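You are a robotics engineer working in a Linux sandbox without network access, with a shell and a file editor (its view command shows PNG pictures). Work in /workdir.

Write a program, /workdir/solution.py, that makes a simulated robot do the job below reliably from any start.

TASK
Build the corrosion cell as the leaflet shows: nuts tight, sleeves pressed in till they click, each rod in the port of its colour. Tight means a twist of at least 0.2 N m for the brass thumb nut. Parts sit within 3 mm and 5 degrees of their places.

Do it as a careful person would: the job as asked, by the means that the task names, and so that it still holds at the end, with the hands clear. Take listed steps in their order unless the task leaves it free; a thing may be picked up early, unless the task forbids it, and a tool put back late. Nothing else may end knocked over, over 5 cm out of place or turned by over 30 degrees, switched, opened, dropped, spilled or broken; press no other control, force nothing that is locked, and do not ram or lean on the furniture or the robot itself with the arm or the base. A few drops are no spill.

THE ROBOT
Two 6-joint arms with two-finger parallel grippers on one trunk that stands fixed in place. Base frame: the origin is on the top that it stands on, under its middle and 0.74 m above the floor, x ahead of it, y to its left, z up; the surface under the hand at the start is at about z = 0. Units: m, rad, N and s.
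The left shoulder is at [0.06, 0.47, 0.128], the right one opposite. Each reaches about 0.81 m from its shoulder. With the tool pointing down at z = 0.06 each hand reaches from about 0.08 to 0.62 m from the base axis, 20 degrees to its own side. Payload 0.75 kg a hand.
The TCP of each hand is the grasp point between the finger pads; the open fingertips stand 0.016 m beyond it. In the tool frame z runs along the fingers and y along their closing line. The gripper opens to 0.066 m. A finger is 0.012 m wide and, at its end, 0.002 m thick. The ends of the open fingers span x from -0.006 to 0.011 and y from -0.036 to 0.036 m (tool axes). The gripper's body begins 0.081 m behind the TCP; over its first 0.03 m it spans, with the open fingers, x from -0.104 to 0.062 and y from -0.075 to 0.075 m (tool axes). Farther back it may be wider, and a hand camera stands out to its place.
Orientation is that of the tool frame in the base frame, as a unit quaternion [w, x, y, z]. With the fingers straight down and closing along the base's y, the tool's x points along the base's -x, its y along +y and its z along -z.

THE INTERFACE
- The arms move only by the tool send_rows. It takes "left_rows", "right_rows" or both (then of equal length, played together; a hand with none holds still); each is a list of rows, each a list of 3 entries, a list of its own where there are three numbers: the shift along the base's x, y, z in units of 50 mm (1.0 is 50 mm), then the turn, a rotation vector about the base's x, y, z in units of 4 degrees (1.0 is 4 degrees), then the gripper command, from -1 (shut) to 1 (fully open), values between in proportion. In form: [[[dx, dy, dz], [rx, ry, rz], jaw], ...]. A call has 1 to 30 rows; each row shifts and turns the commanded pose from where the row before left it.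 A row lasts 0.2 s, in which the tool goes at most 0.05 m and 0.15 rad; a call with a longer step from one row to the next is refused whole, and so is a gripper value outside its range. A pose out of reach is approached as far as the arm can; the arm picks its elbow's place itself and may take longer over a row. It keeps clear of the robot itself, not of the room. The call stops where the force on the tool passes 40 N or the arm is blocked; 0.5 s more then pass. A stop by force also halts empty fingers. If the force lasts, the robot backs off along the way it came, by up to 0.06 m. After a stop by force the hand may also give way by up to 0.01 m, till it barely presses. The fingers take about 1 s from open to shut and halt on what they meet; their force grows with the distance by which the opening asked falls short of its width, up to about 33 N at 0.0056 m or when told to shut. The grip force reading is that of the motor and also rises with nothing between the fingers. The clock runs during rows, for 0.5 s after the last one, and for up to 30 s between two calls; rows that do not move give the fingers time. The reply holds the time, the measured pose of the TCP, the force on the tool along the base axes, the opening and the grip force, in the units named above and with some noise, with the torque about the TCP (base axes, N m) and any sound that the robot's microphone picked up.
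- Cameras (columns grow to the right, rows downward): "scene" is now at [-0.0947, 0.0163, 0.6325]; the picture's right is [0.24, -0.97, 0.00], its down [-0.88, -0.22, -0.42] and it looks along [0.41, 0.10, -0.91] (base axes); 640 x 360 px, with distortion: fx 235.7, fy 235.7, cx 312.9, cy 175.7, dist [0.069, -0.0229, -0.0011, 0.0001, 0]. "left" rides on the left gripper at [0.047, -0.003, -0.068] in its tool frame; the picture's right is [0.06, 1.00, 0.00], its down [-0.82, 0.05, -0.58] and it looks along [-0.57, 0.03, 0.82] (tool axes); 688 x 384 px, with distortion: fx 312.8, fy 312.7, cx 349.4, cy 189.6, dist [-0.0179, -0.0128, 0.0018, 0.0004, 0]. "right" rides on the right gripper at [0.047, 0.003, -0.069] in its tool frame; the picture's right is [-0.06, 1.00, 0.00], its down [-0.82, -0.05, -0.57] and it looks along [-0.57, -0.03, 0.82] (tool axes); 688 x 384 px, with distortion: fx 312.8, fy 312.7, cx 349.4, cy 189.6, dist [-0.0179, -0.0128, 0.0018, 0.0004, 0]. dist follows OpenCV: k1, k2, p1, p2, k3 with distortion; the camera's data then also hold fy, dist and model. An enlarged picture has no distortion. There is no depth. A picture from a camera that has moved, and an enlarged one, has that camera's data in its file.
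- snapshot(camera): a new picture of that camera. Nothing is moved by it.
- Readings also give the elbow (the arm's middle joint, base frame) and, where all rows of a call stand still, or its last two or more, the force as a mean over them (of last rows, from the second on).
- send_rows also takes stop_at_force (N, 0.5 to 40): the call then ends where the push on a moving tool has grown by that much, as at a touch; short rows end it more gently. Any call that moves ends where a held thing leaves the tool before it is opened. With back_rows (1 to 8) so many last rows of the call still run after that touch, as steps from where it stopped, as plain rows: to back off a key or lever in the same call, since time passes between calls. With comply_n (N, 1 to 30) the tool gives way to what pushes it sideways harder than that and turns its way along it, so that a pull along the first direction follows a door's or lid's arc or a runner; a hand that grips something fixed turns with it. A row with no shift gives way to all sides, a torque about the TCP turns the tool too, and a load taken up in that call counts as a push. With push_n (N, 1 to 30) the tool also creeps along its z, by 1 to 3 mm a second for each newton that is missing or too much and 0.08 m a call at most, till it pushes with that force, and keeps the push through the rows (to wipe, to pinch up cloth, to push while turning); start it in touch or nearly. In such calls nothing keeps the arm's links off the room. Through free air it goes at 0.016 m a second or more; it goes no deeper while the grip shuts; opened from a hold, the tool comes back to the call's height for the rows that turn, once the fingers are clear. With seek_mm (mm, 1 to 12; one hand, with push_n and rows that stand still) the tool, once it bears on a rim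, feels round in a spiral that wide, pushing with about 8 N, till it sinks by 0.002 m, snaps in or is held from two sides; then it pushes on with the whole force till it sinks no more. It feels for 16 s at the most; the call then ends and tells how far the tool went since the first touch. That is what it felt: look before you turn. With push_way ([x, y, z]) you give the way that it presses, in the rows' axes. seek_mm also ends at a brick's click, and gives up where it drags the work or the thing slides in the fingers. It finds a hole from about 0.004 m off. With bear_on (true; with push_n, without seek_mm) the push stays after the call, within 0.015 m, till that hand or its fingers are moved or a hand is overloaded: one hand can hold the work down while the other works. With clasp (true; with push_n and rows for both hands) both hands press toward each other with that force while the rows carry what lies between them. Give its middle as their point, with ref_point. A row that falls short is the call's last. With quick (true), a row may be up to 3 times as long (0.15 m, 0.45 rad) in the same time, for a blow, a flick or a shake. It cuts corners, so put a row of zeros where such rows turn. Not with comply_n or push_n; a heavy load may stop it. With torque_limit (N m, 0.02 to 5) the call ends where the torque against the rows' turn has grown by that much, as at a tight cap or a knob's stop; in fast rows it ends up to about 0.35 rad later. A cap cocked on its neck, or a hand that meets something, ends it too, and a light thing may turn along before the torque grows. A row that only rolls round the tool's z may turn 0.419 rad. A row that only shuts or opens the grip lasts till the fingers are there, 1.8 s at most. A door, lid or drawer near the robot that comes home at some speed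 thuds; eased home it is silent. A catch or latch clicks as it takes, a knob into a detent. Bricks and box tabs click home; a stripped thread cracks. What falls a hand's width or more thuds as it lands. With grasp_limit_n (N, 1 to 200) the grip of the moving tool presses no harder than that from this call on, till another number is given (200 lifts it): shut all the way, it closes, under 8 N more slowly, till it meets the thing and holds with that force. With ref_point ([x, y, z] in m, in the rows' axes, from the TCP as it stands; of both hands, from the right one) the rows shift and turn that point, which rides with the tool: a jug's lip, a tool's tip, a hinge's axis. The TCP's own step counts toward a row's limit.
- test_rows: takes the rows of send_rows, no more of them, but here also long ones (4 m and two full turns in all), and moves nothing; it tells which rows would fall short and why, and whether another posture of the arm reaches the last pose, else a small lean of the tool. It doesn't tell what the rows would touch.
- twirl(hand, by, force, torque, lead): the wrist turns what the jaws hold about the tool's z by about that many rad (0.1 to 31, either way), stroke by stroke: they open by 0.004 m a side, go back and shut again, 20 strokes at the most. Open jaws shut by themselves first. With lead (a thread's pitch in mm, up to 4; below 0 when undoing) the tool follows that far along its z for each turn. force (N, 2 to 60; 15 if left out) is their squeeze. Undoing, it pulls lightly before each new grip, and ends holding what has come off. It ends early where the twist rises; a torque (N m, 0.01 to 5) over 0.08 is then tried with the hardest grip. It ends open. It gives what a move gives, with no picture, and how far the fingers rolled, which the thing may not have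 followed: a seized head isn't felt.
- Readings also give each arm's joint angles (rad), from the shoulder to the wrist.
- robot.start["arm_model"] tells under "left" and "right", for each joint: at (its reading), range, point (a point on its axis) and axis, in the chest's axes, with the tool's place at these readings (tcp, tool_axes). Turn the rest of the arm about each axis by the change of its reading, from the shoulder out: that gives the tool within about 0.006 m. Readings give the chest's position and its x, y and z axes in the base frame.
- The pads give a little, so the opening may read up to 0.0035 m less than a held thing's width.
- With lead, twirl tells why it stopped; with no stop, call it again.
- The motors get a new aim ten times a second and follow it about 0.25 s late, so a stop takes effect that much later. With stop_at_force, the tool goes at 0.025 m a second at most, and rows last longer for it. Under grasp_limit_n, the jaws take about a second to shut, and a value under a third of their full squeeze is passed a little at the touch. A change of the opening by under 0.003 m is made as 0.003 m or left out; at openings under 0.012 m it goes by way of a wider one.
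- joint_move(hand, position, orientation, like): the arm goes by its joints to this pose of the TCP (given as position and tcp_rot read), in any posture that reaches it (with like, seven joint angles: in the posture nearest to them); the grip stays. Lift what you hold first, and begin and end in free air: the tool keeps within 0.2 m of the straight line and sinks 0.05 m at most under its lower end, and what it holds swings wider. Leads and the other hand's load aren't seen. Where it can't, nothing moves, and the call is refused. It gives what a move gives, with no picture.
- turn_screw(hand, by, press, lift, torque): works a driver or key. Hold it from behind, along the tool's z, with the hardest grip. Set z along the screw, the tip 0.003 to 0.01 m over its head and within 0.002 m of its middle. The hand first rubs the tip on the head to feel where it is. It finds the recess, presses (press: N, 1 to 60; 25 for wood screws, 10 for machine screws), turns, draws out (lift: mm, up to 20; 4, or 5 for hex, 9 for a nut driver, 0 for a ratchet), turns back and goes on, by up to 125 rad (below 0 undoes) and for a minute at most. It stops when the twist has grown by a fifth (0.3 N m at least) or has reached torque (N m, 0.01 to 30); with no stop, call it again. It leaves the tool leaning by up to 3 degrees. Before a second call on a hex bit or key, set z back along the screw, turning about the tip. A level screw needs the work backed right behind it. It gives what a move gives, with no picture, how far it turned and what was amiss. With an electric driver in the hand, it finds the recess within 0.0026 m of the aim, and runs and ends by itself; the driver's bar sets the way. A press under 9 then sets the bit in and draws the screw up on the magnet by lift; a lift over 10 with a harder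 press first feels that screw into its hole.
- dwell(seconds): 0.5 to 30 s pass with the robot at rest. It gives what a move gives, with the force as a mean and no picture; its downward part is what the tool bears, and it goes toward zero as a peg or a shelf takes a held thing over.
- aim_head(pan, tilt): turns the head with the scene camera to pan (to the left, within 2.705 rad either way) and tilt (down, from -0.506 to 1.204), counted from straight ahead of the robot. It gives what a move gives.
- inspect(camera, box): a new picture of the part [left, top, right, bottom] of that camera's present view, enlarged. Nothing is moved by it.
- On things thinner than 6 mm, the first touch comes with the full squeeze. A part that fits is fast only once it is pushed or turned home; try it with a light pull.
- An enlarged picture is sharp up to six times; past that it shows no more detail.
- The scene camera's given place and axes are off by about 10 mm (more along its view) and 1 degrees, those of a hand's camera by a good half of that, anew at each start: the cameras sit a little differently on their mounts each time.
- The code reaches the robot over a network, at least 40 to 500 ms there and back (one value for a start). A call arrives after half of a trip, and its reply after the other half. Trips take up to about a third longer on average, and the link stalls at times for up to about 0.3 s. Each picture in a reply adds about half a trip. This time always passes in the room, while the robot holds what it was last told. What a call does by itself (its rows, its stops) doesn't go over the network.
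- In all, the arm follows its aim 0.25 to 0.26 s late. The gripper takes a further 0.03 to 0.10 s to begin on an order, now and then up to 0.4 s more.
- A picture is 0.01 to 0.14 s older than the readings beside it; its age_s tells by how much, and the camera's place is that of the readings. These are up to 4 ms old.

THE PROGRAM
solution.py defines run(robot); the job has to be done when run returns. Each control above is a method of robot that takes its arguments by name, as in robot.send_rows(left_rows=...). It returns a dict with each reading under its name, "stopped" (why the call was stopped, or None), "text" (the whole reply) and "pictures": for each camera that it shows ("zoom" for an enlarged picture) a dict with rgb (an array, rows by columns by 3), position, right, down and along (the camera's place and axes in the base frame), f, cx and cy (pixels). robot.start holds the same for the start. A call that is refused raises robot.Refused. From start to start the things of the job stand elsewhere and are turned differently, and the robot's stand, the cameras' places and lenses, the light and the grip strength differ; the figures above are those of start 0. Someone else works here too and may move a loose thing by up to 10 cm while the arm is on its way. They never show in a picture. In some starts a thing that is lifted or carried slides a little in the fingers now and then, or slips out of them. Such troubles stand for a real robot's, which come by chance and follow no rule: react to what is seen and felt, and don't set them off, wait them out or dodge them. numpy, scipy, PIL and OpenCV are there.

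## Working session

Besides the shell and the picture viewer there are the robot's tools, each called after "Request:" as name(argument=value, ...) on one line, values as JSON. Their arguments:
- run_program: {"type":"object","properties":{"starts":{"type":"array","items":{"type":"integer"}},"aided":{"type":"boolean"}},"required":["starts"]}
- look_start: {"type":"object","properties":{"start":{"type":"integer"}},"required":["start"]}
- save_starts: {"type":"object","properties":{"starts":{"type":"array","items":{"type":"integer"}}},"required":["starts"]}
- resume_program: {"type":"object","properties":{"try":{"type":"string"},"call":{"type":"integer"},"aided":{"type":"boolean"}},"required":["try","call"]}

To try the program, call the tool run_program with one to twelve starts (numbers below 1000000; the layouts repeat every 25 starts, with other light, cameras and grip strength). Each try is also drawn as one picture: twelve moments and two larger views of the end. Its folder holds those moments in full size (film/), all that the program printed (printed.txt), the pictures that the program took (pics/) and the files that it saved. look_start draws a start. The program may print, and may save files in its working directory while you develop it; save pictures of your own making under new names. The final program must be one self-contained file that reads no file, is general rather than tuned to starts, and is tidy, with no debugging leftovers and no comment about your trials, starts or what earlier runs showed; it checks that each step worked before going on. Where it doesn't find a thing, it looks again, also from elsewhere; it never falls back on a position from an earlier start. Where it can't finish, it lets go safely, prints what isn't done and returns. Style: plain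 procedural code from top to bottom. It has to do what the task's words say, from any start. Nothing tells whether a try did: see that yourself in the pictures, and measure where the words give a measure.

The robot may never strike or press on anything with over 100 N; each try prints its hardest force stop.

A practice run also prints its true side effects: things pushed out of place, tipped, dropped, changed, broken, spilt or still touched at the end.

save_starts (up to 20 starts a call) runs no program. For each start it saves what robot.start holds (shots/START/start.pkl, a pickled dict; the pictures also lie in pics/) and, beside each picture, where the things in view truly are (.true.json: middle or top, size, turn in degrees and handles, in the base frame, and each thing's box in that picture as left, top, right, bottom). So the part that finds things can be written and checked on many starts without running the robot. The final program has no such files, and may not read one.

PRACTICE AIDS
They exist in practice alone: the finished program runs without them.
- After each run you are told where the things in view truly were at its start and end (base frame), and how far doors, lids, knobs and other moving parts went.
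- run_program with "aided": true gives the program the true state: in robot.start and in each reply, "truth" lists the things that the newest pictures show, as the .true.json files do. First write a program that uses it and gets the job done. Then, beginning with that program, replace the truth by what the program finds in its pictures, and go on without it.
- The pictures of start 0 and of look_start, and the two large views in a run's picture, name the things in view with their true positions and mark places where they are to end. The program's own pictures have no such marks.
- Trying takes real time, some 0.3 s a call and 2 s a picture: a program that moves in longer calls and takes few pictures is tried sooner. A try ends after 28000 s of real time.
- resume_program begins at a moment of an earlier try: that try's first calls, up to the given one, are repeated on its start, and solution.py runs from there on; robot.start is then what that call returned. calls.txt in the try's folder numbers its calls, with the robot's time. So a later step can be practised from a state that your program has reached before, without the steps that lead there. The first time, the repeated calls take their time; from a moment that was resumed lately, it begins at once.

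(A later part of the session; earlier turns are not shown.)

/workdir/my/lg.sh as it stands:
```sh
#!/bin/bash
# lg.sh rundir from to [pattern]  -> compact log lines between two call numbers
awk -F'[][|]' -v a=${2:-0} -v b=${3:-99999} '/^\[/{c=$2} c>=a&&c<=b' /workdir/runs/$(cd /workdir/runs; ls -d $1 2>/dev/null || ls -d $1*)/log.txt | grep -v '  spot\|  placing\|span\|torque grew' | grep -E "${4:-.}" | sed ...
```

```bash
cd /workdir; W=220 my/lg.sh 074_start299 181 400
```

```text
181 measure lid #43 (377.3 -8.2 94.2 | 0 0.1 -3.0) 0.99 
181 seated lid [ 0.24 -0.66 -0.31]
181 STEP install_next ['nut'] 
181 PLAN nut right [100. -20.] 3.49176880200403 0
185 any way [(98, 0.94, 0, 0), (98, 0.94, 0, 0), (97, 0.94, 0, 0), (96, 0.94, 0, 0), (96, 0.94, 0, 0)]
185 lie nut #44 [ 280.01 -182.43 0. ] (280.9 -185.1 -0.3 | 0 0 -0.0) tilt 0 evidence 98 share 0.94 
186 measure nut #45 (280.9 -185.1 -0.3 | 0 0 -0.0) 0.97 
191 closed in (0.3 0.8 0.2 | 0 0 0.1)
192 measure nut #46 (280.8 -185.5 -0.1 | 0 0 -0.0) 0.88 
193 closed 0.0262 33.2
195 load nut #47 0.89 [-1.39 0.72 -0.72 0.11 -0.16 0. ] (280.2 -185.1 39.9 | -0.2 -0.1 -0.2) 
198 load nut #48 0.86 [ 0.01 -0.01 -0.06 0. 0.03 0. ] (443.8 -11.5 154.6 | -0.3 0.1 107.2) 
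199 measure lid #49 (377.7 -8.7 93.7 | -0.1 -0.1 -3.1) 0.96 
202 load nut #50 0.65 [ 0.99 0.03 -1.62 0.17 -2.97 0. ] (440.6 -13.2 130.6 | 2.6 0.7 106.9) 
202 line_up [-1.95 -1.01] 10.9 [ 0.54 -3.74 1.46 2.92 7.03 -0.2 ]
204 line_up [ 1.14 -1.23] 2.7 [-4.14 5.57 -4.08 4.57 4.98 -1.02]
206 line_up [ 0.54 -0.91] 3.9 [-2.17 -0.36 3.68 1.41 -2.26 -1.51]
208 line_up [0.05 0.1 ] 4.9 [ 0.01 -0.84 2.01 -0.17 -2.64 1.13]
209 dipped to -6.8 of -8.5 [-0.8 0.84 -6.76] [-6.1 -9.8 -7.6]
210 sink 8.3 [-0.9 -0.5 0.6] 0.0262
210 lowered to 8.3 [0.1 0.97 8.35] drift [-0.4 0.42 0. ]
214 measure lid #51 (377.9 -8.7 93.7 | -0.1 -0.1 -3.3) 1.00 
215 measure nut #52 (442.8 -11.7 111.5 | -0.1 0 106.7) 0.93 
215 seated nut [-0.01 0.71 0.29]
215 STEP install_next ['nut'] 
215 PLAN nut left [270. 10.] 2.8837214333312082 0
220 any way [(82, 0.74, 0, 0), (82, 0.75, 0, 0), (78, 0.73, 0, 0), (76, 0.74, 0, 1), (-15, 0.44, 180, 0)]
220 lie nut #53 [ 143.89 -140.11 0. ] (142.3 -139.3 0.4 | -0.2 0.3 0.0) tilt 0 evidence 82 share 0.74 
221 measure nut #54 (142.3 -139.2 0.5 | 0 0 0.0) 0.72 
227 closed in (0.2 -0.9 -1.9 | 0.2 0 0.2)
228 measure nut #55 (141.9 -139.0 0.6 | 0 0 0.0) 0.75 
229 closed 0.0262 32.6
231 load nut #56 0.83 [ 0.59 0.93 -0.15 0.05 0.65 0. ] (141.1 -138.8 40.3 | 0.2 -0.5 -0.2) 
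233 load nut #57 0.81 [ 0.02 0. -0.02 0. 0.03 -0. ] (343.6 46.1 153.5 | 0.3 -0.5 26.8) 
234 measure lid #58 (377.4 -8.4 94.1 | 0.1 0 -3.3) 0.99 
237 load nut #59 0.80 [ 0. -0. 0. 0.01 0.04 0. ] (343.5 46.8 130.6 | -0.7 1.0 26.9) 
237 line_up [ 0.22 -0.05] 10.6 [-0.68 -5.09 -1.37 2.51 0.92 -4.15]
238 dipped to -1.6 of -8.5 [-0.25 0.47 -1.61] [-0.7 0.5 3. ]
240 load nut #60 0.77 [-0.03 0.02 0.5 0.19 5.6 -0. ] (342.4 48.4 112.9 | 3.1 -5.9 26.7) 
240 rubbed to -7.1 [-0.88 1.42 -7.14] [ 0.2 -1.8 -0.4]
244 load nut #61 0.76 [ 0.11 -0. -0.23 0.31 0.09 -0. ] (344.3 47.9 131.2 | -0.5 1.1 26.6) 
244 line_up [0.99 0.97] 11.1 [ 2.29 -7.35 0.92 1.4 -0.52 3.01]
246 line_up [-0.64 0.18] 5.7 [-0.08 -2.37 0.5 -2.12 1.61 -0.89]
248 line_up [-0.74 1.43] 4.6 [-0.62 -1.57 1.72 2.11 5.32 -3.95]
250 line_up [ 0.09 -0.55] 2.7 [-0.77 4.47 0.03 1.01 -2.47 -4.18]
251 dipped to -1.2 of -8.5 [ 0.98 -1.69 -1.24] [-2.4 3.5 5.2]
253 load nut #62 0.75 [-0.22 0.01 0.3 -0.28 5.21 0. ] (342.4 48.4 112.5 | 2.7 -5.8 26.8) 
253 rubbed to -7.5 [-0.85 1.43 -7.55] [ 3.1 -5.2 5.2]
257 load nut #63 0.76 [ 0.03 -0. -0.05 -0.01 0.02 0. ] (343.2 45.4 128.3 | -0.6 0.8 26.6) 
257 line_up [-0.06 -1.44] 8.3 [-2.34 2.19 -4.43 2.01 -0.11 -0.47]
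259 line_up [-0.18 1.39] 3.7 [ 0.15 1.79 -0.89 3.12 7.38 -7.96]
261 line_up [-0.28 -0.22] 4.6 [-0.34 0.7 -0.47 -1.11 0.41 2.63]
262 dipped to -2.3 of -8.5 [ 0.5 -0.25 -2.3 ] [-3. 4.5 4.1]
264 load nut #64 0.79 [ 0.22 0. -0.23 0.23 -0.99 -0. ] (342.5 48.1 111.4 | 0.4 -0.1 26.5) 
264 rubbed to -8.6 [-0.75 1.12 -8.64] [ 1.8 -3.3 1.3]
264 lowered to 7.4 [-0.75 1.12 7.36] drift [-0.38 0.56 0. ]
268 measure lid #65 (377.1 -8.7 94.0 | 0.1 0.1 -3.2) 0.99 
269 measure nut #66 (342.6 47.6 111.4 | 0 0.0 26.8) 0.74 
269 seated nut [-0.36 1.02 -0.09]
269 STEP install_next ['nut'] 
269 PLAN nut right [280. -20.] 3.610658767360486 0
272 any way [(107, 0.97, 0, 0), (107, 0.97, 0, 0), (106, 0.97, 0, 0), (106, 0.97, 0, 0), (66, 0.72, 180, 0)]
272 lie nut #67 [ 576.36 -249.63 0. ] (579.1 -248.8 -0.1 | 0 0 -0.0) tilt 0 evidence 107 share 0.97 
273 measure nut #68 (579.1 -248.9 0 | 0 0 0.0) 0.98 
279 closed in (-0.7 1.6 0 | 0 0.4 0.1)
280 measure nut #69 (578.9 -248.8 -0.4 | 0 -0.1 -0.0) 0.88 
281 closed 0.0259 33.1
283 load nut #70 0.89 [-0.37 1.73 0.37 0.19 -4.14 0. ] (581.3 -250.7 38.7 | -0.4 4.1 -0.1) 
285 load nut #71 0.92 [-0.02 0. 0.03 0. -0.02 0. ] (339.2 -60.8 149.9 | 0.6 0.7 66.5) 
286 measure lid #72 (377.1 -9.1 94.0 | -0.1 0 -3.4) 1.00 
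289 load nut #73 0.90 [-0.02 -0. 0.03 0. -0. -0. ] (337.5 -60.6 133.0 | -1.3 -0.9 66.4) 
289 line_up [ 1.16 -1.05] 13.0 [ -1.36 -11.94 1.35 -4.43 -0.91 2.1 ]
291 line_up [ 0.07 -0.38] 2.4 [-0.4 8.01 -4.62 -0.16 5.54 2.99]
292 dipped to -9.1 of -8.5 [-0.05 0.59 -9.11] [-0.3 0.9 -2.4]
292 lowered to 6.9 [-0.05 0.59 6.89] drift [-0.42 0.71 0. ]
296 measure lid #74 (377.0 -9.3 93.9 | -0.1 0 -3.3) 0.99 
297 measure nut #75 (336.3 -60.1 111.3 | 0 0 66.7) 0.82 
297 seated nut [-0.47 0.3 -0.1 ]
297 STEP run_down [] 
297 UPRIGHT nut left -56.29888877879794 0 0.7146043859675656
300 measure lid #76 (377.4 -8.6 94.2 | -0.1 0 -3.2) 0.98 
303 closed in (0.2 1.0 -0.7 | 0 0 -0.1)
303 aside 1.0
305 off by 1.4 [ 0.63 -2.55 -0.61 2.58 2.12 4.5 ]
307 regrip [ 0.72 0.39 -0.07] 0.0262 12.0
307 aside 0.8
308 turned 5.18 of 5.20 {} lag 16.8 torque 0.02 [ 2.8 -2.3 -0.1] [1.56 0.16 0.97]
308 aside 1.6
311 regrip [ 0.12 -0.96 1.26] 0.0262 11.4
311 aside 1.0
312 turned 5.19 of 5.20 {} lag 12.2 torque 0.03 [ 1.3 -2. 0.1] [ 1.42 -0.21 1.54]
312 aside 1.5
314 off by 2.0 [ 0.63 1.25 -0.61 1.04 -2.48 1.44]
316 regrip [0.85 0.17 1.54] 0.0262 11.6
316 aside 0.9
317 turned 5.19 of 5.20 {} lag 13.7 torque 0.02 [-1.8 3.4 0.2] [1.12 0.32 1.82]
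317 aside 1.2
319 off by 2.3 [-2.43 -1.4 -0.61 2.58 -2.48 7.57]
321 regrip [-0.18 -0.43 1.82] 0.0266 12.2
321 aside 0.4
322 turned 5.19 of 5.20 {} lag 13.7 torque 0.02 [ 1.3 -1. -0.3] [1.12 0.31 1.36]
322 aside 1.2
324 off by 2.4 [-2.43 -3.49 2.46 4.11 -4.01 2.97]
325 off by 2.4 [-2.43 -3.72 2.46 4.11 2.12 -1.63]
327 regrip [-0.2 -0.39 -1.35] 0.0262 12.2
327 aside 0.4
328 turned 5.19 of 5.20 {} lag 10.5 torque 0.05 [ 3.2 -5. -0.2] [ 1.39 0.46 -0.61]
328 aside 1.5
331 regrip [ 1.04 -0.16 -0.16] 0.0262 12.4
331 aside 1.0
332 turned 5.18 of 5.20 {} lag 12.2 torque 0.03 [ 0.5 -1.7 -0.2] [1.54 0.19 0.42]
334 STEP run_down [] 
334 UPRIGHT nut left -51.59214526812545 12.0 3.4624935253736457
336 measure lid #77 (377.0 -9.0 94.1 | 0.3 -0.1 -3.3) 1.00 
342 closed in (-0.3 0.4 1.5 | -0.1 0 -0.2)
342 aside 0.5
344 off by -3.7 [ 0.64 0.72 9.84 1.62 -6.51 2.97]
346 regrip [-1.13 1.55 0.47] 0.0269 12.2
346 aside 0.4
347 turned 5.18 of 5.20 {} lag 13.7 torque 0.06 [-10.1 11.8 -2.5] [-9.36 -1.34 3.82]
347 aside 8.4
347 TROUBLE the hand has drifted off a nut's axis File "solution.py", line 2433, in check_centred
349 STEP run_down [] 
349 UPRIGHT nut left -51.64980721656615 12.0 3.526470387754295
351 measure lid #78 (377.6 -9.3 93.9 | 0.3 0 -3.9) 0.84 
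354 closed in (-0.1 0.8 0.9 | 0 0.1 0.0)
354 aside 0.8
356 off by -4.3 [ 0.74 0.57 12.61 3.35 -13.72 6.04]
357 off by 4.2 [ 0.74 -13.8 23.35 3.35 -21.39 -4.7 ]
359 regrip [-1.19 2.33 -1.87] 0.008 12.7
361 regrip [-1.12 1.71 0.09] 0.0077 13.4
363 regrip [-1.37 1.54 0.08] 0.0077 16.5
364 TROUBLE the fingers lost a nut File "solution.py", line 2458, in regrip
366 STEP run_down [] 
366 UPRIGHT nut left -51.6645625817405 12.0 3.5533264634319424
368 measure lid #79 (377.7 -8.9 93.6 | 0.2 0 -3.8) 0.84 
374 closed in (0.4 -0.4 -2.4 | 0 -0.1 -0.0)
374 aside 0.5
377 regrip [-1.5 3.32 -1.86] 0.0077 17.9
379 regrip [-1.3 1.99 -0.69] 0.0077 15.7
381 regrip [-1.08 1.16 1.78] 0.0074 13.2
382 TROUBLE the fingers lost a nut File "solution.py", line 2458, in regrip
384 STEP run_down [] 
384 UPRIGHT nut left -51.63648318974228 12.0 3.5411279487242835
386 measure lid #80 (377.9 -8.9 93.7 | 0.2 0 -3.8) 0.91 
390 closed in (-0.4 0 -0.8 | -0.5 0 -0.0)
390 aside 0.5
393 regrip [-1.5 1.85 0.07] 0.0077 18.6
395 regrip [-1.09 2.31 -2.75] 0.008 18.1
397 regrip [-1.12 2.36 -0.93] 0.0077 26.0
398 TROUBLE the fingers lost a nut File "solution.py", line 2458, in regrip
400 STEP run_down [] 
400 UPRIGHT nut left -51.61447115839051 12.0 3.544140944024793
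```

```bash
cd /workdir; for r in 074_start124 074_start149 074_start274 074_start299 067_start49 067_start74 067_start99; do echo $r; grep -h "UPRIGHT nut" runs/$r/log.txt | awk '{printf "%s %s %.0f %.1f %.2f; ", $1,$4,$5,$6,$7} END {print ""}' | cut -c1-600; done; echo; for r in runs/0{57,58,59,65,67,74}_start*; do grep -h "UPRIGHT nut" $r/log.txt | awk -v r=$r '{if($6>m)m=$6} END {print r, m}'; done | awk '$2>4'
```

```text
074_start124
[475|1090|3083] left -56 0.0 0.71; [513|1179|3178] left -52 12.0 3.47; [523|1198|3189] left -52 12.0 3.47; [566|1287|3304] right 56 0.0 0.72; [613|1392|3447] left -56 0.0 1.28; [631|1436|3514] left -52 10.5 4.05; [644|1462|3550] right 56 0.0 1.28; [665|1511|3605] left -56 0.0 1.54; [680|1539|3630] left -52 10.5 4.28; [698|1570|3680] right 56 0.0 1.54; 
074_start149
[355|696|1354] left -51 12.0 3.44; [397|795|1471] left -56 0.0 0.71; [431|875|1584] right 56 0.0 0.72; [467|965|1725] left -51 10.5 4.02; [482|1007|1797] left -56 0.0 1.28; [499|1041|1852] right 56 0.0 1.28; [518|1083|1899] left -51 10.5 4.34; [535|1120|1935] left -56 0.0 1.50; [553|1152|1980] right 56 0.0 1.49; 
074_start274
[298|653|1314] left -51 12.0 3.45; [339|755|1433] left -56 0.0 0.71; [373|838|1552] right 56 0.0 0.72; [412|937|1701] left -52 10.5 4.02; [426|972|1743] left -56 0.0 1.28; [447|1013|1804] right 56 0.0 1.28; [466|1060|1863] left -51 10.5 4.15; [508|1146|1983] left -56 0.0 1.54; [524|1170|2009] right 56 0.0 1.53; 
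074_start299
[297|621|1293] left -56 0.0 0.71; [334|710|1405] left -52 12.0 3.46; [349|740|1436] left -52 12.0 3.53; [366|774|1473] left -52 12.0 3.55; [384|808|1508] left -52 12.0 3.54; [400|839|1540] left -52 12.0 3.54; [418|873|1575] left -52 12.0 3.54; [435|907|1606] left -52 12.0 3.54; [455|944|1643] left -52 12.0 3.54; [476|985|1681] left -52 12.0 3.54; [491|1016|1713] left -52 12.0 3.52; 
067_start49
[291|633|683] left -52 12.0 3.48; [320|706|742] left -52 12.0 3.66; [350|770|807] left -55 0.0 0.71; [385|854|917] right 56 0.0 0.72; [429|961|1053] right 49 12.0 4.29; [446|1002|1124] left -55 0.0 1.28; [464|1051|1193] right 56 0.0 1.28; [484|1099|1249] right 50 12.0 4.65; [503|1134|1310] left -55 0.0 1.54; [521|1171|1343] right 56 0.0 1.54; 
067_start74
[262|505|554] left -52 12.0 3.47; [284|555|595] left -52 12.0 3.60; [317|624|667] left -56 0.0 0.71; [353|706|773] right 56 0.0 0.72; [394|802|904] left -52 10.5 4.05; [415|852|965] left -56 0.0 1.28; [437|892|1013] right 56 0.0 1.28; [456|936|1062] left -52 10.5 4.42; [473|972|1092] left -56 0.0 1.54; [492|1001|1128] right 56 0.0 1.52; 
067_start99
[274|489|546] right 56 0.0 0.72; [306|561|631] left -56 0.0 0.71; [344|648|744] left -52 10.5 3.32; [381|730|858] right 56 0.0 1.28; [398|776|918] left -56 0.0 1.28; [414|813|955] left -52 10.5 4.00; [426|833|969] left -52 10.5 4.00; [437|853|991] right 56 0.0 1.54; [454|885|1023] left -56 0.0 1.47; [474|924|1075] left -51 10.5 4.06; 

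runs/057_start231 4.5
runs/057_start232 7.499999999999999
runs/057_start39 6.0
runs/058_start238 7.499999999999999
runs/058_start239 6.0
runs/058_start244 4.5
runs/059_start239 6.0
runs/059_start244 4.5
runs/059_start256 4.5
runs/059_start257 9.0
runs/059_start264 6.0
runs/065_start263 7.499999999999999
runs/065_start269 6.0
runs/067_start49 12.0
runs/067_start74 12.0
runs/067_start99 10.5
runs/074_start124 12.0
runs/074_start149 12.0
runs/074_start274 12.0
runs/074_start299 12.0
```

```bash
cd /workdir; W=220 my/lg.sh 074_start124 940 1130
```

```text
940 STEP install_next ['green rod'] 
940 PLAN green rod right [270. 25.] 2.949480064164705 0
943 measure green rod #181 (473.8 -317.3 7.4 | -0.1 0 -0.0) 0.94 
947 closed in (-1.0 0.2 0.5 | -0.2 -0.2 -0.0)
948 measure green rod #182 (473.6 -317.4 6.5 | -0.1 -0.1 0.0) 0.87 
949 closed 0.0146 32.7
951 load long rod #183 0.93 [-0.44 0.05 0.79 -0.08 -0.18 -0. ] (472.0 -317.2 60.0 | 0 -0.1 -0.1) 
953 load long rod #184 0.94 [-0.01 -0.04 0.04 0.03 0.03 0. ] (377.0 -9.3 147.6 | -0.2 0.8 142.4) 
954 measure lid #185 (376.8 -5.0 93.7 | 0 0 -2.6) 1.00 
957 load long rod #186 0.93 [0. 0.02 0.06 0.07 0.08 0. ] (376.7 -5.5 142.5 | -0.4 -0.3 142.5) 
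957 line_up [0.08 0.6 ] 6.8 [ 1.59 10.25 -14.27 -1.43 8.63 -1.02]
959 line_up [-0.58 -0.09] 5.8 [ -1.46 5.49 -12.87 4.28 11.04 -2.45]
961 line_up [ 0.58 -1.4 ] 6.4 [-1.3 -9.42 11.8 -1.68 -6.41 0.41]
963 line_up [-0.23 0.67] 6.6 [ 1.82 -6.82 7.71 -2.31 -7.18 5.19]
965 line_up [-0.78 0.96] 4.8 [ 1.95 1.52 -1.88 -0.14 0.35 2.4 ]
967 line_up [0.27 1.38] 5.2 [ 1.64 1.11 -1.52 -1.46 -2.93 1.6 ]
969 line_up [-0.87 0.25] 6.4 [ 1.94 -7.54 8.81 -1.06 -5.82 2.16]
970 dipped to -9.3 of -10.0 [-0.09 -1.04 -9.34] [ 0.5 1.1 -2.3]
971 sink 0.8 [5.6 7.2 5.4] 0.0146
971 lowered to 0.8 [ 1.01 -0.4 0.8 ] drift [-0.14 -1.02 0. ]
975 measure lid #187 (376.9 -5.4 93.8 | 0 0.0 -2.2) 1.00 
976 measure green rod #188 (376.7 -5.6 31.8 | 0 0.0 142.8) 0.94 
976 seated green rod [-0.14 -0.15 1.06]
976 STEP install_next ['red rod'] 
976 PLAN red rod right [290. 25.] 3.3608177075554613 0
978 measure red rod #189 (474.7 -179.1 6.9 | -0.2 -0.1 0.0) 0.95 
981 closed in (0.2 0.2 0.8 | -0.1 0 -0.0)
982 measure red rod #190 (474.6 -179.1 6.9 | -0.2 -0.1 0.0) 0.94 
983 closed 0.0146 33.3
985 load rod #191 0.96 [-0.49 0.52 -0.27 -0.01 0.13 -0. ] (475.3 -178.9 62.1 | 0 0 -0.1) 
985 route 0.022 0 (0, 2, [17, 82, 19, 13])
988 load rod #192 0.96 [-0.04 0.03 0.14 0.01 0.06 0. ] (388.4 25.9 132.2 | -0.1 0.1 137.6) 
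989 measure lid #193 (376.2 -5.3 93.8 | 0 0 -14.2) 0.73 
992 load rod #194 0.94 [ 0.02 -0.02 -0.06 0.01 0.06 -0. ] (393.9 20.9 122.2 | -0.4 -0.4 125.6) 
992 line_up [ 0.25 -0.71] 4.4 [ 0.15 0.12 11.09 -2.54 -7.44 2.34]
994 line_up [-1.67 0.84] 3.3 [ 2.93 1.46 2.44 -0.66 -1.01 6.76]
996 line_up [ 0.04 -0.21] 5.3 [ 0.15 -2.21 2.92 -0.65 -1.69 -0.87]
997 dipped to 1.5 of -10.0 [1.58 0.54 1.53] [-4. -5.6 -0.6]
999 load rod #195 0.92 [-0.05 0. -0.01 0.04 0.28 -0. ] (395.2 22.2 118.7 | 0 0 125.7) 
999 rubbed to 0.9 [1.54 0.68 0.87] [3. 6.8 2.3]
1001 load rod #196 0.90 [-0.12 0.01 -0.2 0.15 1.13 0. ] (395.2 22.1 118.8 | 0.3 0.7 125.7) 
1001 rubbed to 1.0 [1.5 0.52 0.97] [ 7.5 10.7 12.1]
1005 load rod #197 0.93 [-0.01 -0.01 0.01 0. -0. 0. ] (394.0 21.9 124.7 | -0.6 -0.7 125.9) 
1005 line_up [0.27 0.28] 6.9 [ 0.44 -3.61 10.8 -0.73 -9.8 -1.95]
1006 dipped to 0.5 of -10.0 [1.62 0.64 0.47] [2.5 3.7 5. ]
1008 load rod #198 0.92 [-0.02 -0.01 -0.46 -0. 0.31 0. ] (395.5 24.3 119.1 | -0.2 -0.2 125.8) 
1008 rubbed to 1.4 [1.83 2.73 1.35] [1.5 1.6 2.8]
1010 load rod #199 0.90 [-0.2 0.02 -0.08 -0.01 0.14 -0. ] (394.8 23.3 118.9 | -0.1 0.1 125.7) 
1010 rubbed to 1.1 [1.13 1.76 1.09] [2.2 2.5 3.1]
1014 load rod #200 0.89 [-0.04 0. 0.11 -0.01 -0.07 0. ] (394.2 22.8 125.4 | -0.7 -0.9 125.8) 
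1014 line_up [0.51 1.17] 7.6 [ 1.45 -4.96 11.4 -2.35 -12.69 1.19]
1016 line_up [-2.15 1.26] 3.2 [ 2.2 10.47 -14.29 3.3 11.87 3.52]
1018 line_up [-0.66 0.83] 6.6 [ 1.81 -4.41 3.7 0.04 -4.04 -1.51]
1020 line_up [-0.25 0.02] 7.1 [ 1.19 -4.94 2.47 -1.79 -1.53 1.1 ]
1021 dipped to 1.3 of -10.0 [1.56 1.64 1.29] [ 6. 8.3 11.2]
1023 load rod #201 0.91 [-0.15 -0.01 -0.1 -0.09 1.58 -0. ] (393.4 22.0 118.9 | 0.7 0.8 125.7) 
1023 rubbed to 1.1 [-0.27 0.46 1.11] [0.1 0.5 3.6]
1025 load rod #202 0.95 [-0.01 0. -0.46 0.02 0.28 0. ] (393.9 22.6 119.0 | 0.9 1.1 125.6) 
1025 rubbed to 1.3 [0.21 1. 1.26] [0.4 1.8 4.6]
1025 TROUBLE the red rod does not enter its seat File "solution.py", line 1820, in enter
1028 load rod #203 0.97 [-0.01 0. 0.09 0. 0.2 0. ] (389.9 17.0 221.1 | -1.7 -2.9 125.4) 
1032 load rod #204 0.92 [ 0.03 -0.02 -0.02 0.01 0.12 0. ] (474.2 -179.3 52.0 | -0.5 -0.7 -0.3) 
1032 line_up [-1.27 -0.25] 9.0 [ 0.33 -0.35 -3.18 0.71 6.87 2.71]
1034 line_up [ 0.31 -0.39] 1.6 [-0.58 6.33 0.65 -0.85 -0.91 -2.55]
1035 dipped to -14.6 of -10.0 [ -0.15 -0.92 -14.61] [10.4 11.4 1.7]
1036 sink 0.5 [-1.5 -1.5 1.9] 0.0146
1036 lowered to 0.5 [ 0.95 -0.76 0.5 ] drift [-0.14 -1.02 0. ]
1039 STEP install_next ['red rod'] 
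1039 PLAN red rod right [290. 25.] 3.3145715062080563 0
1041 measure red rod #205 (473.2 -363.2 6.5 | -0.1 -0.3 0.0) 0.96 
1043 closed in (0.0 -0.9 -0.8 | 0 0.1 -0.2)
1044 measure red rod #206 (473.4 -363.2 6.4 | -0.1 -0.2 -0.0) 0.95 
1045 closed 0.0146 32.6
1047 load rod #207 0.96 [-0.62 -1.17 0.22 -0.93 -0.08 -0. ] (473.0 -364.0 63.5 | -1.2 -0.5 0.4) 
1047 route 0.022 0 (2, 2, [18, 26, 35, 81, 18, 13])
1050 load rod #208 0.89 [-0.13 -0.01 0.37 0.06 0.09 -0. ] (395.8 21.4 129.2 | -0.3 0.2 130.5) 
1051 measure lid #209 (376.1 -5.1 93.8 | 0 0 -14.2) 0.70 
1054 load rod #210 0.91 [ 0.01 0.05 -0.02 0.2 0.06 0. ] (393.2 23.0 127.5 | -0.6 -0.4 130.6) 
1054 line_up [-0.45 1.16] 9.7 [ 3.52 9.98 -23.39 -3.1 14.65 4.18]
1056 line_up [-1.1 0.72] 4.6 [ 1. 1.92 -2.45 2.2 1.9 0.94]
1058 line_up [-0.41 0.15] 6.8 [ 0.68 0.89 -7.59 -0.01 6.04 0.27]
1059 dipped to 1.5 of -10.0 [1.16 2.34 1.48] [-4.7 -6.1 0.9]
1061 load rod #211 0.92 [-0.23 0.04 -0.31 0.67 0.91 -0. ] (393.9 22.4 118.4 | -0.2 0.8 130.4) 
1061 rubbed to 0.6 [0.3 0.59 0.64] [ 8.5 11.8 8.3]
1063 load rod #212 0.93 [-0.04 -0. -0.4 0.01 0.24 -0. ] (393.7 22.6 119.1 | -0.1 0.9 130.4) 
1063 rubbed to 1.3 [0.12 0.84 1.26] [ 8.2 11.1 10.5]
1067 load rod #213 0.94 [-0.04 0. 0.11 0.01 0.14 -0. ] (393.0 22.4 127.0 | -0.5 -0.5 130.6) 
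1067 line_up [-0.7 0.55] 9.2 [ 2.97 -0.22 -3.48 -3.49 1.81 4.7 ]
1069 line_up [ 0.21 -0.24] 3.1 [ 0.31 6.02 -5.49 -1.45 4.53 -1.24]
1070 dipped to 1.8 of -10.0 [1.99 3.52 1.81] [-1.9 -3.6 2.5]
1072 load rod #214 0.92 [-0.03 0.02 -0.7 -0.02 0.26 0. ] (394.0 24.1 119.1 | 0.3 -0.1 130.9) 
1072 rubbed to 1.3 [0.4 2.38 1.3 ] [ 8.1 10.8 11.4]
1074 load rod #215 0.96 [-0.11 -0.02 -0. -0. 0.24 0. ] (393.8 23.8 119.1 | 0.5 0.1 130.7) 
1074 rubbed to 1.3 [0.19 1.99 1.29] [ 7.1 9.4 13.5]
1078 load rod #216 0.92 [-0.07 0. 0.2 0.01 0.17 0. ] (393.8 20.2 127.9 | -0.4 -0.6 130.5) 
1078 line_up [ 0.1 -1.66] 10.1 [-1.57 -5.65 2.26 -0.77 2.14 3.2 ]
1080 line_up [-1.37 -0.11] 5.9 [ 2.03 -6.1 7.84 -0.34 -3.25 -0.61]
1082 line_up [-0.54 1.48] 6.1 [ 1.32 4.34 -10.7 1.4 5.25 1.35]
1084 line_up [-0.23 0.6 ] 1.6 [ 0.32 12.24 -12.02 1.78 8.3 -4.34]
1085 dipped to 0.5 of -10.0 [2.44 3.48 0.52] [-5.8 -7.5 1.6]
1087 load rod #217 0.90 [-0.32 -0. -0.21 0.13 1.71 -0. ] (393.8 22.8 118.6 | 0.5 1.2 130.9) 
1087 rubbed to 0.9 [0.17 0.99 0.85] [3.4 4.1 7.7]
1089 load rod #218 0.94 [-0.1 -0.01 -0.34 0.02 0.19 -0. ] (394.0 23.1 118.9 | 0.6 1.3 131.0) 
1089 rubbed to 1.1 [0.39 1.35 1.12] [1.5 2.6 8.3]
1089 TROUBLE the red rod does not enter its seat File "solution.py", line 1820, in enter
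1092 load rod #219 0.91 [-0.04 0.02 0.14 0.02 -0.36 -0. ] (391.6 18.7 222.9 | -2.7 -3.3 131.0) 
1096 load rod #220 0.89 [ 0.09 -0.03 -0.14 -0.02 -0.07 0. ] (473.9 -364.4 49.2 | -0.7 -0.2 -0.3) 
1096 line_up [-0.5 -0.85] 6.8 [-0.91 5.61 -3.89 0.09 6.72 1.85]
1098 line_up [-1.05 -1.42] 4.0 [-2.17 3.95 -2.74 1.16 7.51 1.2 ]
1100 line_up [-0.23 -0.77] 5.7 [-0.53 -1.89 0.29 -1.01 1.93 2.49]
1102 line_up [-0.82 -1.13] 3.6 [-0.68 1.05 3.24 -1.11 0.82 0.24]
1104 line_up [-0.78 0.81] 4.0 [ 0.7 2.73 -1.78 3.18 3.53 2.74]
1106 line_up [0.24 0.87] 5.4 [ 1.76 -1.38 0.17 -0.33 -1.28 1.55]
1108 line_up [-0.36 0.71] 4.3 [ 3.12 1.75 0.18 -1.53 1.44 3.29]
1109 dipped to -8.9 of -10.0 [-0.09 -0.3 -8.89] [ 2.1 2.2 -0.2]
1110 sink -0.3 [2.6 2.7 2.4] 0.0146
1110 lowered to -0.3 [-0.52 -0.09 -0.27] drift [-0.14 -1.02 0. ]
1113 STEP install_next ['red rod'] 
1113 PLAN red rod right [250. 25.] 3.3376038762251374 0
1115 measure red rod #221 (472.7 -363.7 6.3 | 0 -0.1 -0.0) 0.94 
1118 closed in (-0.4 0.2 -0.4 | 0 0.1 0.1)
1119 measure red rod #222 (472.6 -363.8 6.3 | 0 -0.1 -0.0) 0.95 
1120 closed 0.0146 33.2
1122 load rod #223 0.96 [-0.83 0. -0.15 -0.46 0.29 0. ] (473.1 -363.2 64.1 | -0.6 -0.3 -0.0) 
1122 route 0.022 0 (2, 2, [18, 27, 36, 81, 18, 13])
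1125 load rod #224 0.91 [-0.07 -0.06 0.23 0.02 0.04 0. ] (396.4 23.4 129.7 | -0.3 0.2 165.6) 
1126 measure lid #225 (364.7 -8.6 93.8 | 0 0.0 -14.2) 0.00 
1126 TROUBLE the lid is not where it was File "solution.py", line 1538, in locate
1129 load rod #226 0.91 [ 0. -0. -0.04 0.02 0.02 -0. ] (392.4 17.3 240.3 | -4.9 -6.8 165.2) 
```

```bash
cd /workdir; ls runs/074_start124/ runs/074_start124/dbg 2>/dev/null | head -20; ls runs/074_start124/dbg | grep -E "^(187|193|209|225)"; ls runs/074_start299/dbg | grep -E "^0?(77|78|79)"; cat my/z_hooks.py; cat my/dev.py
```

```text
runs/074_start124/:
calls.txt
dbg
film
film.png
log.txt
pics
printed.txt
solution.py
states

runs/074_start124/dbg:
001_scene.jpg
001_scene.pkl
002_cal_stand.jpg
002_cal_stand.pkl
003_cal_stand.jpg
003_cal_stand.pkl
004_cal_stand.jpg
004_cal_stand.pkl
187_lid.jpg
187_lid.pkl
193_lid.jpg
193_lid.pkl
209_lid.jpg
209_lid.pkl
225_lid.jpg
225_lid.pkl
077_lid.jpg
077_lid.pkl
078_lid.jpg
078_lid.pkl
079_lid.jpg
079_lid.pkl
# ---- development hooks (not part of the final program)
import os as _os, pickle as _pk, time as _time, traceback as _tb
np.set_printoptions(precision=2,suppress=True,linewidth=200)
_LOG=open('log.txt','w'); _os.makedirs('dbg',exist_ok=True); _os.makedirs('states',exist_ok=True)
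_S={'calls':0,'clock':0,'n':0,'t0':_time.time(),'truth':None}
def note(*a): print('[%d|%.0f|%.0f]'%(_S['calls'],_S['clock'],_time.time()-_S['t0']),*a,file=_LOG,flush=True)
def fmt(T): return '(%.1f %.1f %.1f | tilt %.1f %.1f yaw %.1f)'%(*(T[:3,3]*1000),T[0,2]/DEG,T[1,2]/DEG,yaw_of(T)/DEG)
def tru(kind,T):
    w={'rod':'electrode','long rod':'electrode'}.get(kind,kind); c=[t for t in _S['truth'] or [] if t['name'].split()[-1] in (w,kind.split()[-1])]
    if not c: return ''
    t=min(c,key=lambda t:length(np.subtract(t['centre'][:2],T[:2,3])))
    return 'TRUE %.0f %.0f z %.0f..%.0f yaw %s'%(t['centre'][0]*1e3,t['centre'][1]*1e3,t['foot_top_z'][0]*1e3,t['foot_top_z'][1]*1e3,t.get('yaw')) if length(np.subtract(t['centre'][:2],T[:2,3]))<0.06 else ''
class Wrap:
    def __init__(s,rb): s.rb=rb; s.start=rb.start; s.Refused=rb.Refused
    def __getattr__(s,name):
        def call(**k):
            r=getattr(s.rb,name)(**k); _S['calls']+=1; _S['clock']=r.get('clock',_S['clock'])
            if r.get('truth'): _S['truth']=r['truth']
            extra=[l for l in r['text'].split('\n') if not l.startswith(('clock','left_','right_','chest','head pan','left joints allow','right joints allow','taken')) and 'times; it has' not in l]
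            if name not in('snapshot','inspect','joint_move') and (r['stopped'] or 'heard' in r['text'] or 'out of reach' in r['text'] or 'push_n' in k):
                h=k.get('hand') or ('left' if 'left_rows' in k else 'right')
                note('   >',name,'F',r.get(h+'_ft_force'),'w',r.get(h+'_gripper_width'),'|',' / '.join(extra)[:420])
            return r
        return call
def _draw(view,P):
    im=np.ascontiguousarray((255*(np.clip(view['rgb'][:,:,::-1],0,255)/255)**0.8).astype(np.uint8))
    for k,pts in enumerate(P):
        for u in project(view,pts):
            if abs(u).max()<3000: cv2.circle(im,tuple(int(v) for v in u*8),7,[(255,0,255),(0,255,255),(255,255,0)][k%3],-1,cv2.LINE_AA,3)
    return im
def dbg(view,name,*items,others=(),**extra):
    _S['n']+=1; f='dbg/%03d_%s'%(_S['n'],name.replace(' ','_'))
    cv2.imwrite(f+'.jpg',_draw(view,[apply(T,outline(MODELS[k],T,view,others,7)[0]) for k,T in items]))
    d={k:v for k,v in view.items() if k not in('rgb','raw','hidden','hsv')}; d['pic']={k:v for k,v in view['raw'].items() if k!='rgb'}
    d['jpg']=cv2.imencode('.jpg',np.clip(view['raw']['rgb'],0,255).astype(np.uint8),[cv2.IMWRITE_JPEG_QUALITY,97])[1]; d['hidden']=None if view['hidden'] is None else cv2.imencode('.png',view['hidden'])[1]; d.update(extra,others=others)
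    _pk.dump(d,open(f+'.pkl','wb'))
    return '#%d'%_S['n']
_make_view=make_view
def make_view(picture,camera,tint=None):
    v=_make_view(picture,camera,tint); v["raw"]=picture; v["tint"]=tint; return v
def checkpoint(job):
    rb=job['robot']
    for o in [job]+job['arms']: o['robot']=None
    _pk.dump(dict(job=job,calls=_S['calls'],pictures={k:dict(p,rgb=p['rgb'][:,:,:1]*0) for k,p in rb.start['pictures'].items()}),open('states/%d.pkl'%_S['calls'],'wb'))
    for o in [job]+job['arms']: o['robot']=rb
    return ''
def trouble_picture(job):
    return _tb.format_exc().strip().split('\n')[-3].strip()[-60:]
def load_state(path,robot):
    pass
    d=_pk.load(open(path,'rb')); _S['calls']=d['calls']; robot.start=dict(robot.start,pictures=d['pictures']); job=d['job']
    for o in [job]+job['arms']: o['robot']=robot
    for t in job['things']: t['tried']=[(*x,0.0)[:3] for x in t.get('tried',[])]
    for a in job['arms']: a.setdefault('slim',0.0); a.setdefault('given',CAMERA_MOUNT[a['side']]); a.setdefault('tint',np.ones(3))
    job.setdefault('tint',np.ones(3))
    return job
_run=run
def run(robot):
    try: _run(Wrap(robot))
    finally: note('END','rss %.0f MB cpu %.0f'%(_res.getrusage(0).ru_maxrss/1e3,_time.process_time())); print('calls',_S['calls'],'clock %.0f'%_S['clock'],'real %.0f'%(_time.time()-_S['t0']))
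import resource as _res
_end=note
import sys,pickle,glob,os
for f in sorted(glob.glob('/workdir/src/[a-z]_*.py')): exec(compile(open(f).read(),f,'exec'))
np.set_printoptions(precision=2,suppress=True,linewidth=200)
def draw(view,items,sc=1,gamma=1.0):
    im=(255*(np.clip(view['rgb'][:,:,::-1],0,255)/255)**gamma).astype(np.uint8); im=cv2.resize(im,None,fx=sc,fy=sc,interpolation=cv2.INTER_CUBIC)
    for k,it in enumerate(items):
        P=apply(it[1],outline(it[0],it[1],view,it[2] if len(it)>2 else (),spacing=6)[0]) if isinstance(it,tuple) else it
        for u in project(view,P):
            if abs(u).max()<3000: cv2.circle(im,tuple(int(v) for v in ((u+0.5)*sc-0.5)*8),6,[(255,0,255),(0,255,255),(255,255,0)][k%3],-1,cv2.LINE_AA,3)
    return im
def sheet(I,cols,name='/workdir/my/a.png',size=None):
    size=size or I[0].shape[1::-1]; I=[cv2.resize(i,size,interpolation=cv2.INTER_AREA) for i in I]
    while len(I)%cols: I.append(np.zeros_like(I[0]))
    cv2.imwrite(name,np.vstack([np.hstack(I[i:i+cols]) for i in range(0,len(I),cols)]))

def fmt(T): return '(%.1f %.1f %.1f | tilt %.2f %.2f yaw %.2f)'%(*(T[:3,3]*1000),T[0,2]/DEG,T[1,2]/DEG,yaw_of(T)/DEG)
def load_view(f,camera=None):
    d=pickle.load(open(f,'rb')); pic=dict(d['pic'],rgb=cv2.imdecode(d['jpg'],cv2.IMREAD_COLOR))
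    v=make_view(pic,d['camera'] if camera is None else camera); v.update({k:x for k,x in d.items() if k not in('jpg','hidden','camera','pic')}); v['raw']=pic
    v['hidden']=None if d['hidden'] is None else cv2.imdecode(d['hidden'],0)
    return v
import json,functools
@functools.cache
def run_tint(run,cam):
    p=json.load(open(run+'/pics/000_%s.json'%cam)); p['rgb']=cv2.imread(run+'/pics/000_%s.png'%cam)[:,:,::-1]; return tint_of(p)
def load_tinted(f):
    """a saved view with the tint of its camera (for runs before 041 it is worked out here)"""
    v=load_view(f); run=os.path.dirname(os.path.dirname(f))
    if 'tint' not in v:
        cam='scene' if 'q' not in v else min(('left','right'),key=lambda s:length((forward(s,v['q'])@CAMERA_MOUNT[s]-v['camera'])[:3,3]))
        v['tint']=run_tint(run,cam)
    if v['tint'] is not None: v['rgb']=make_view(v['raw'],v['camera'],v['tint'])['rgb']
    return v
```

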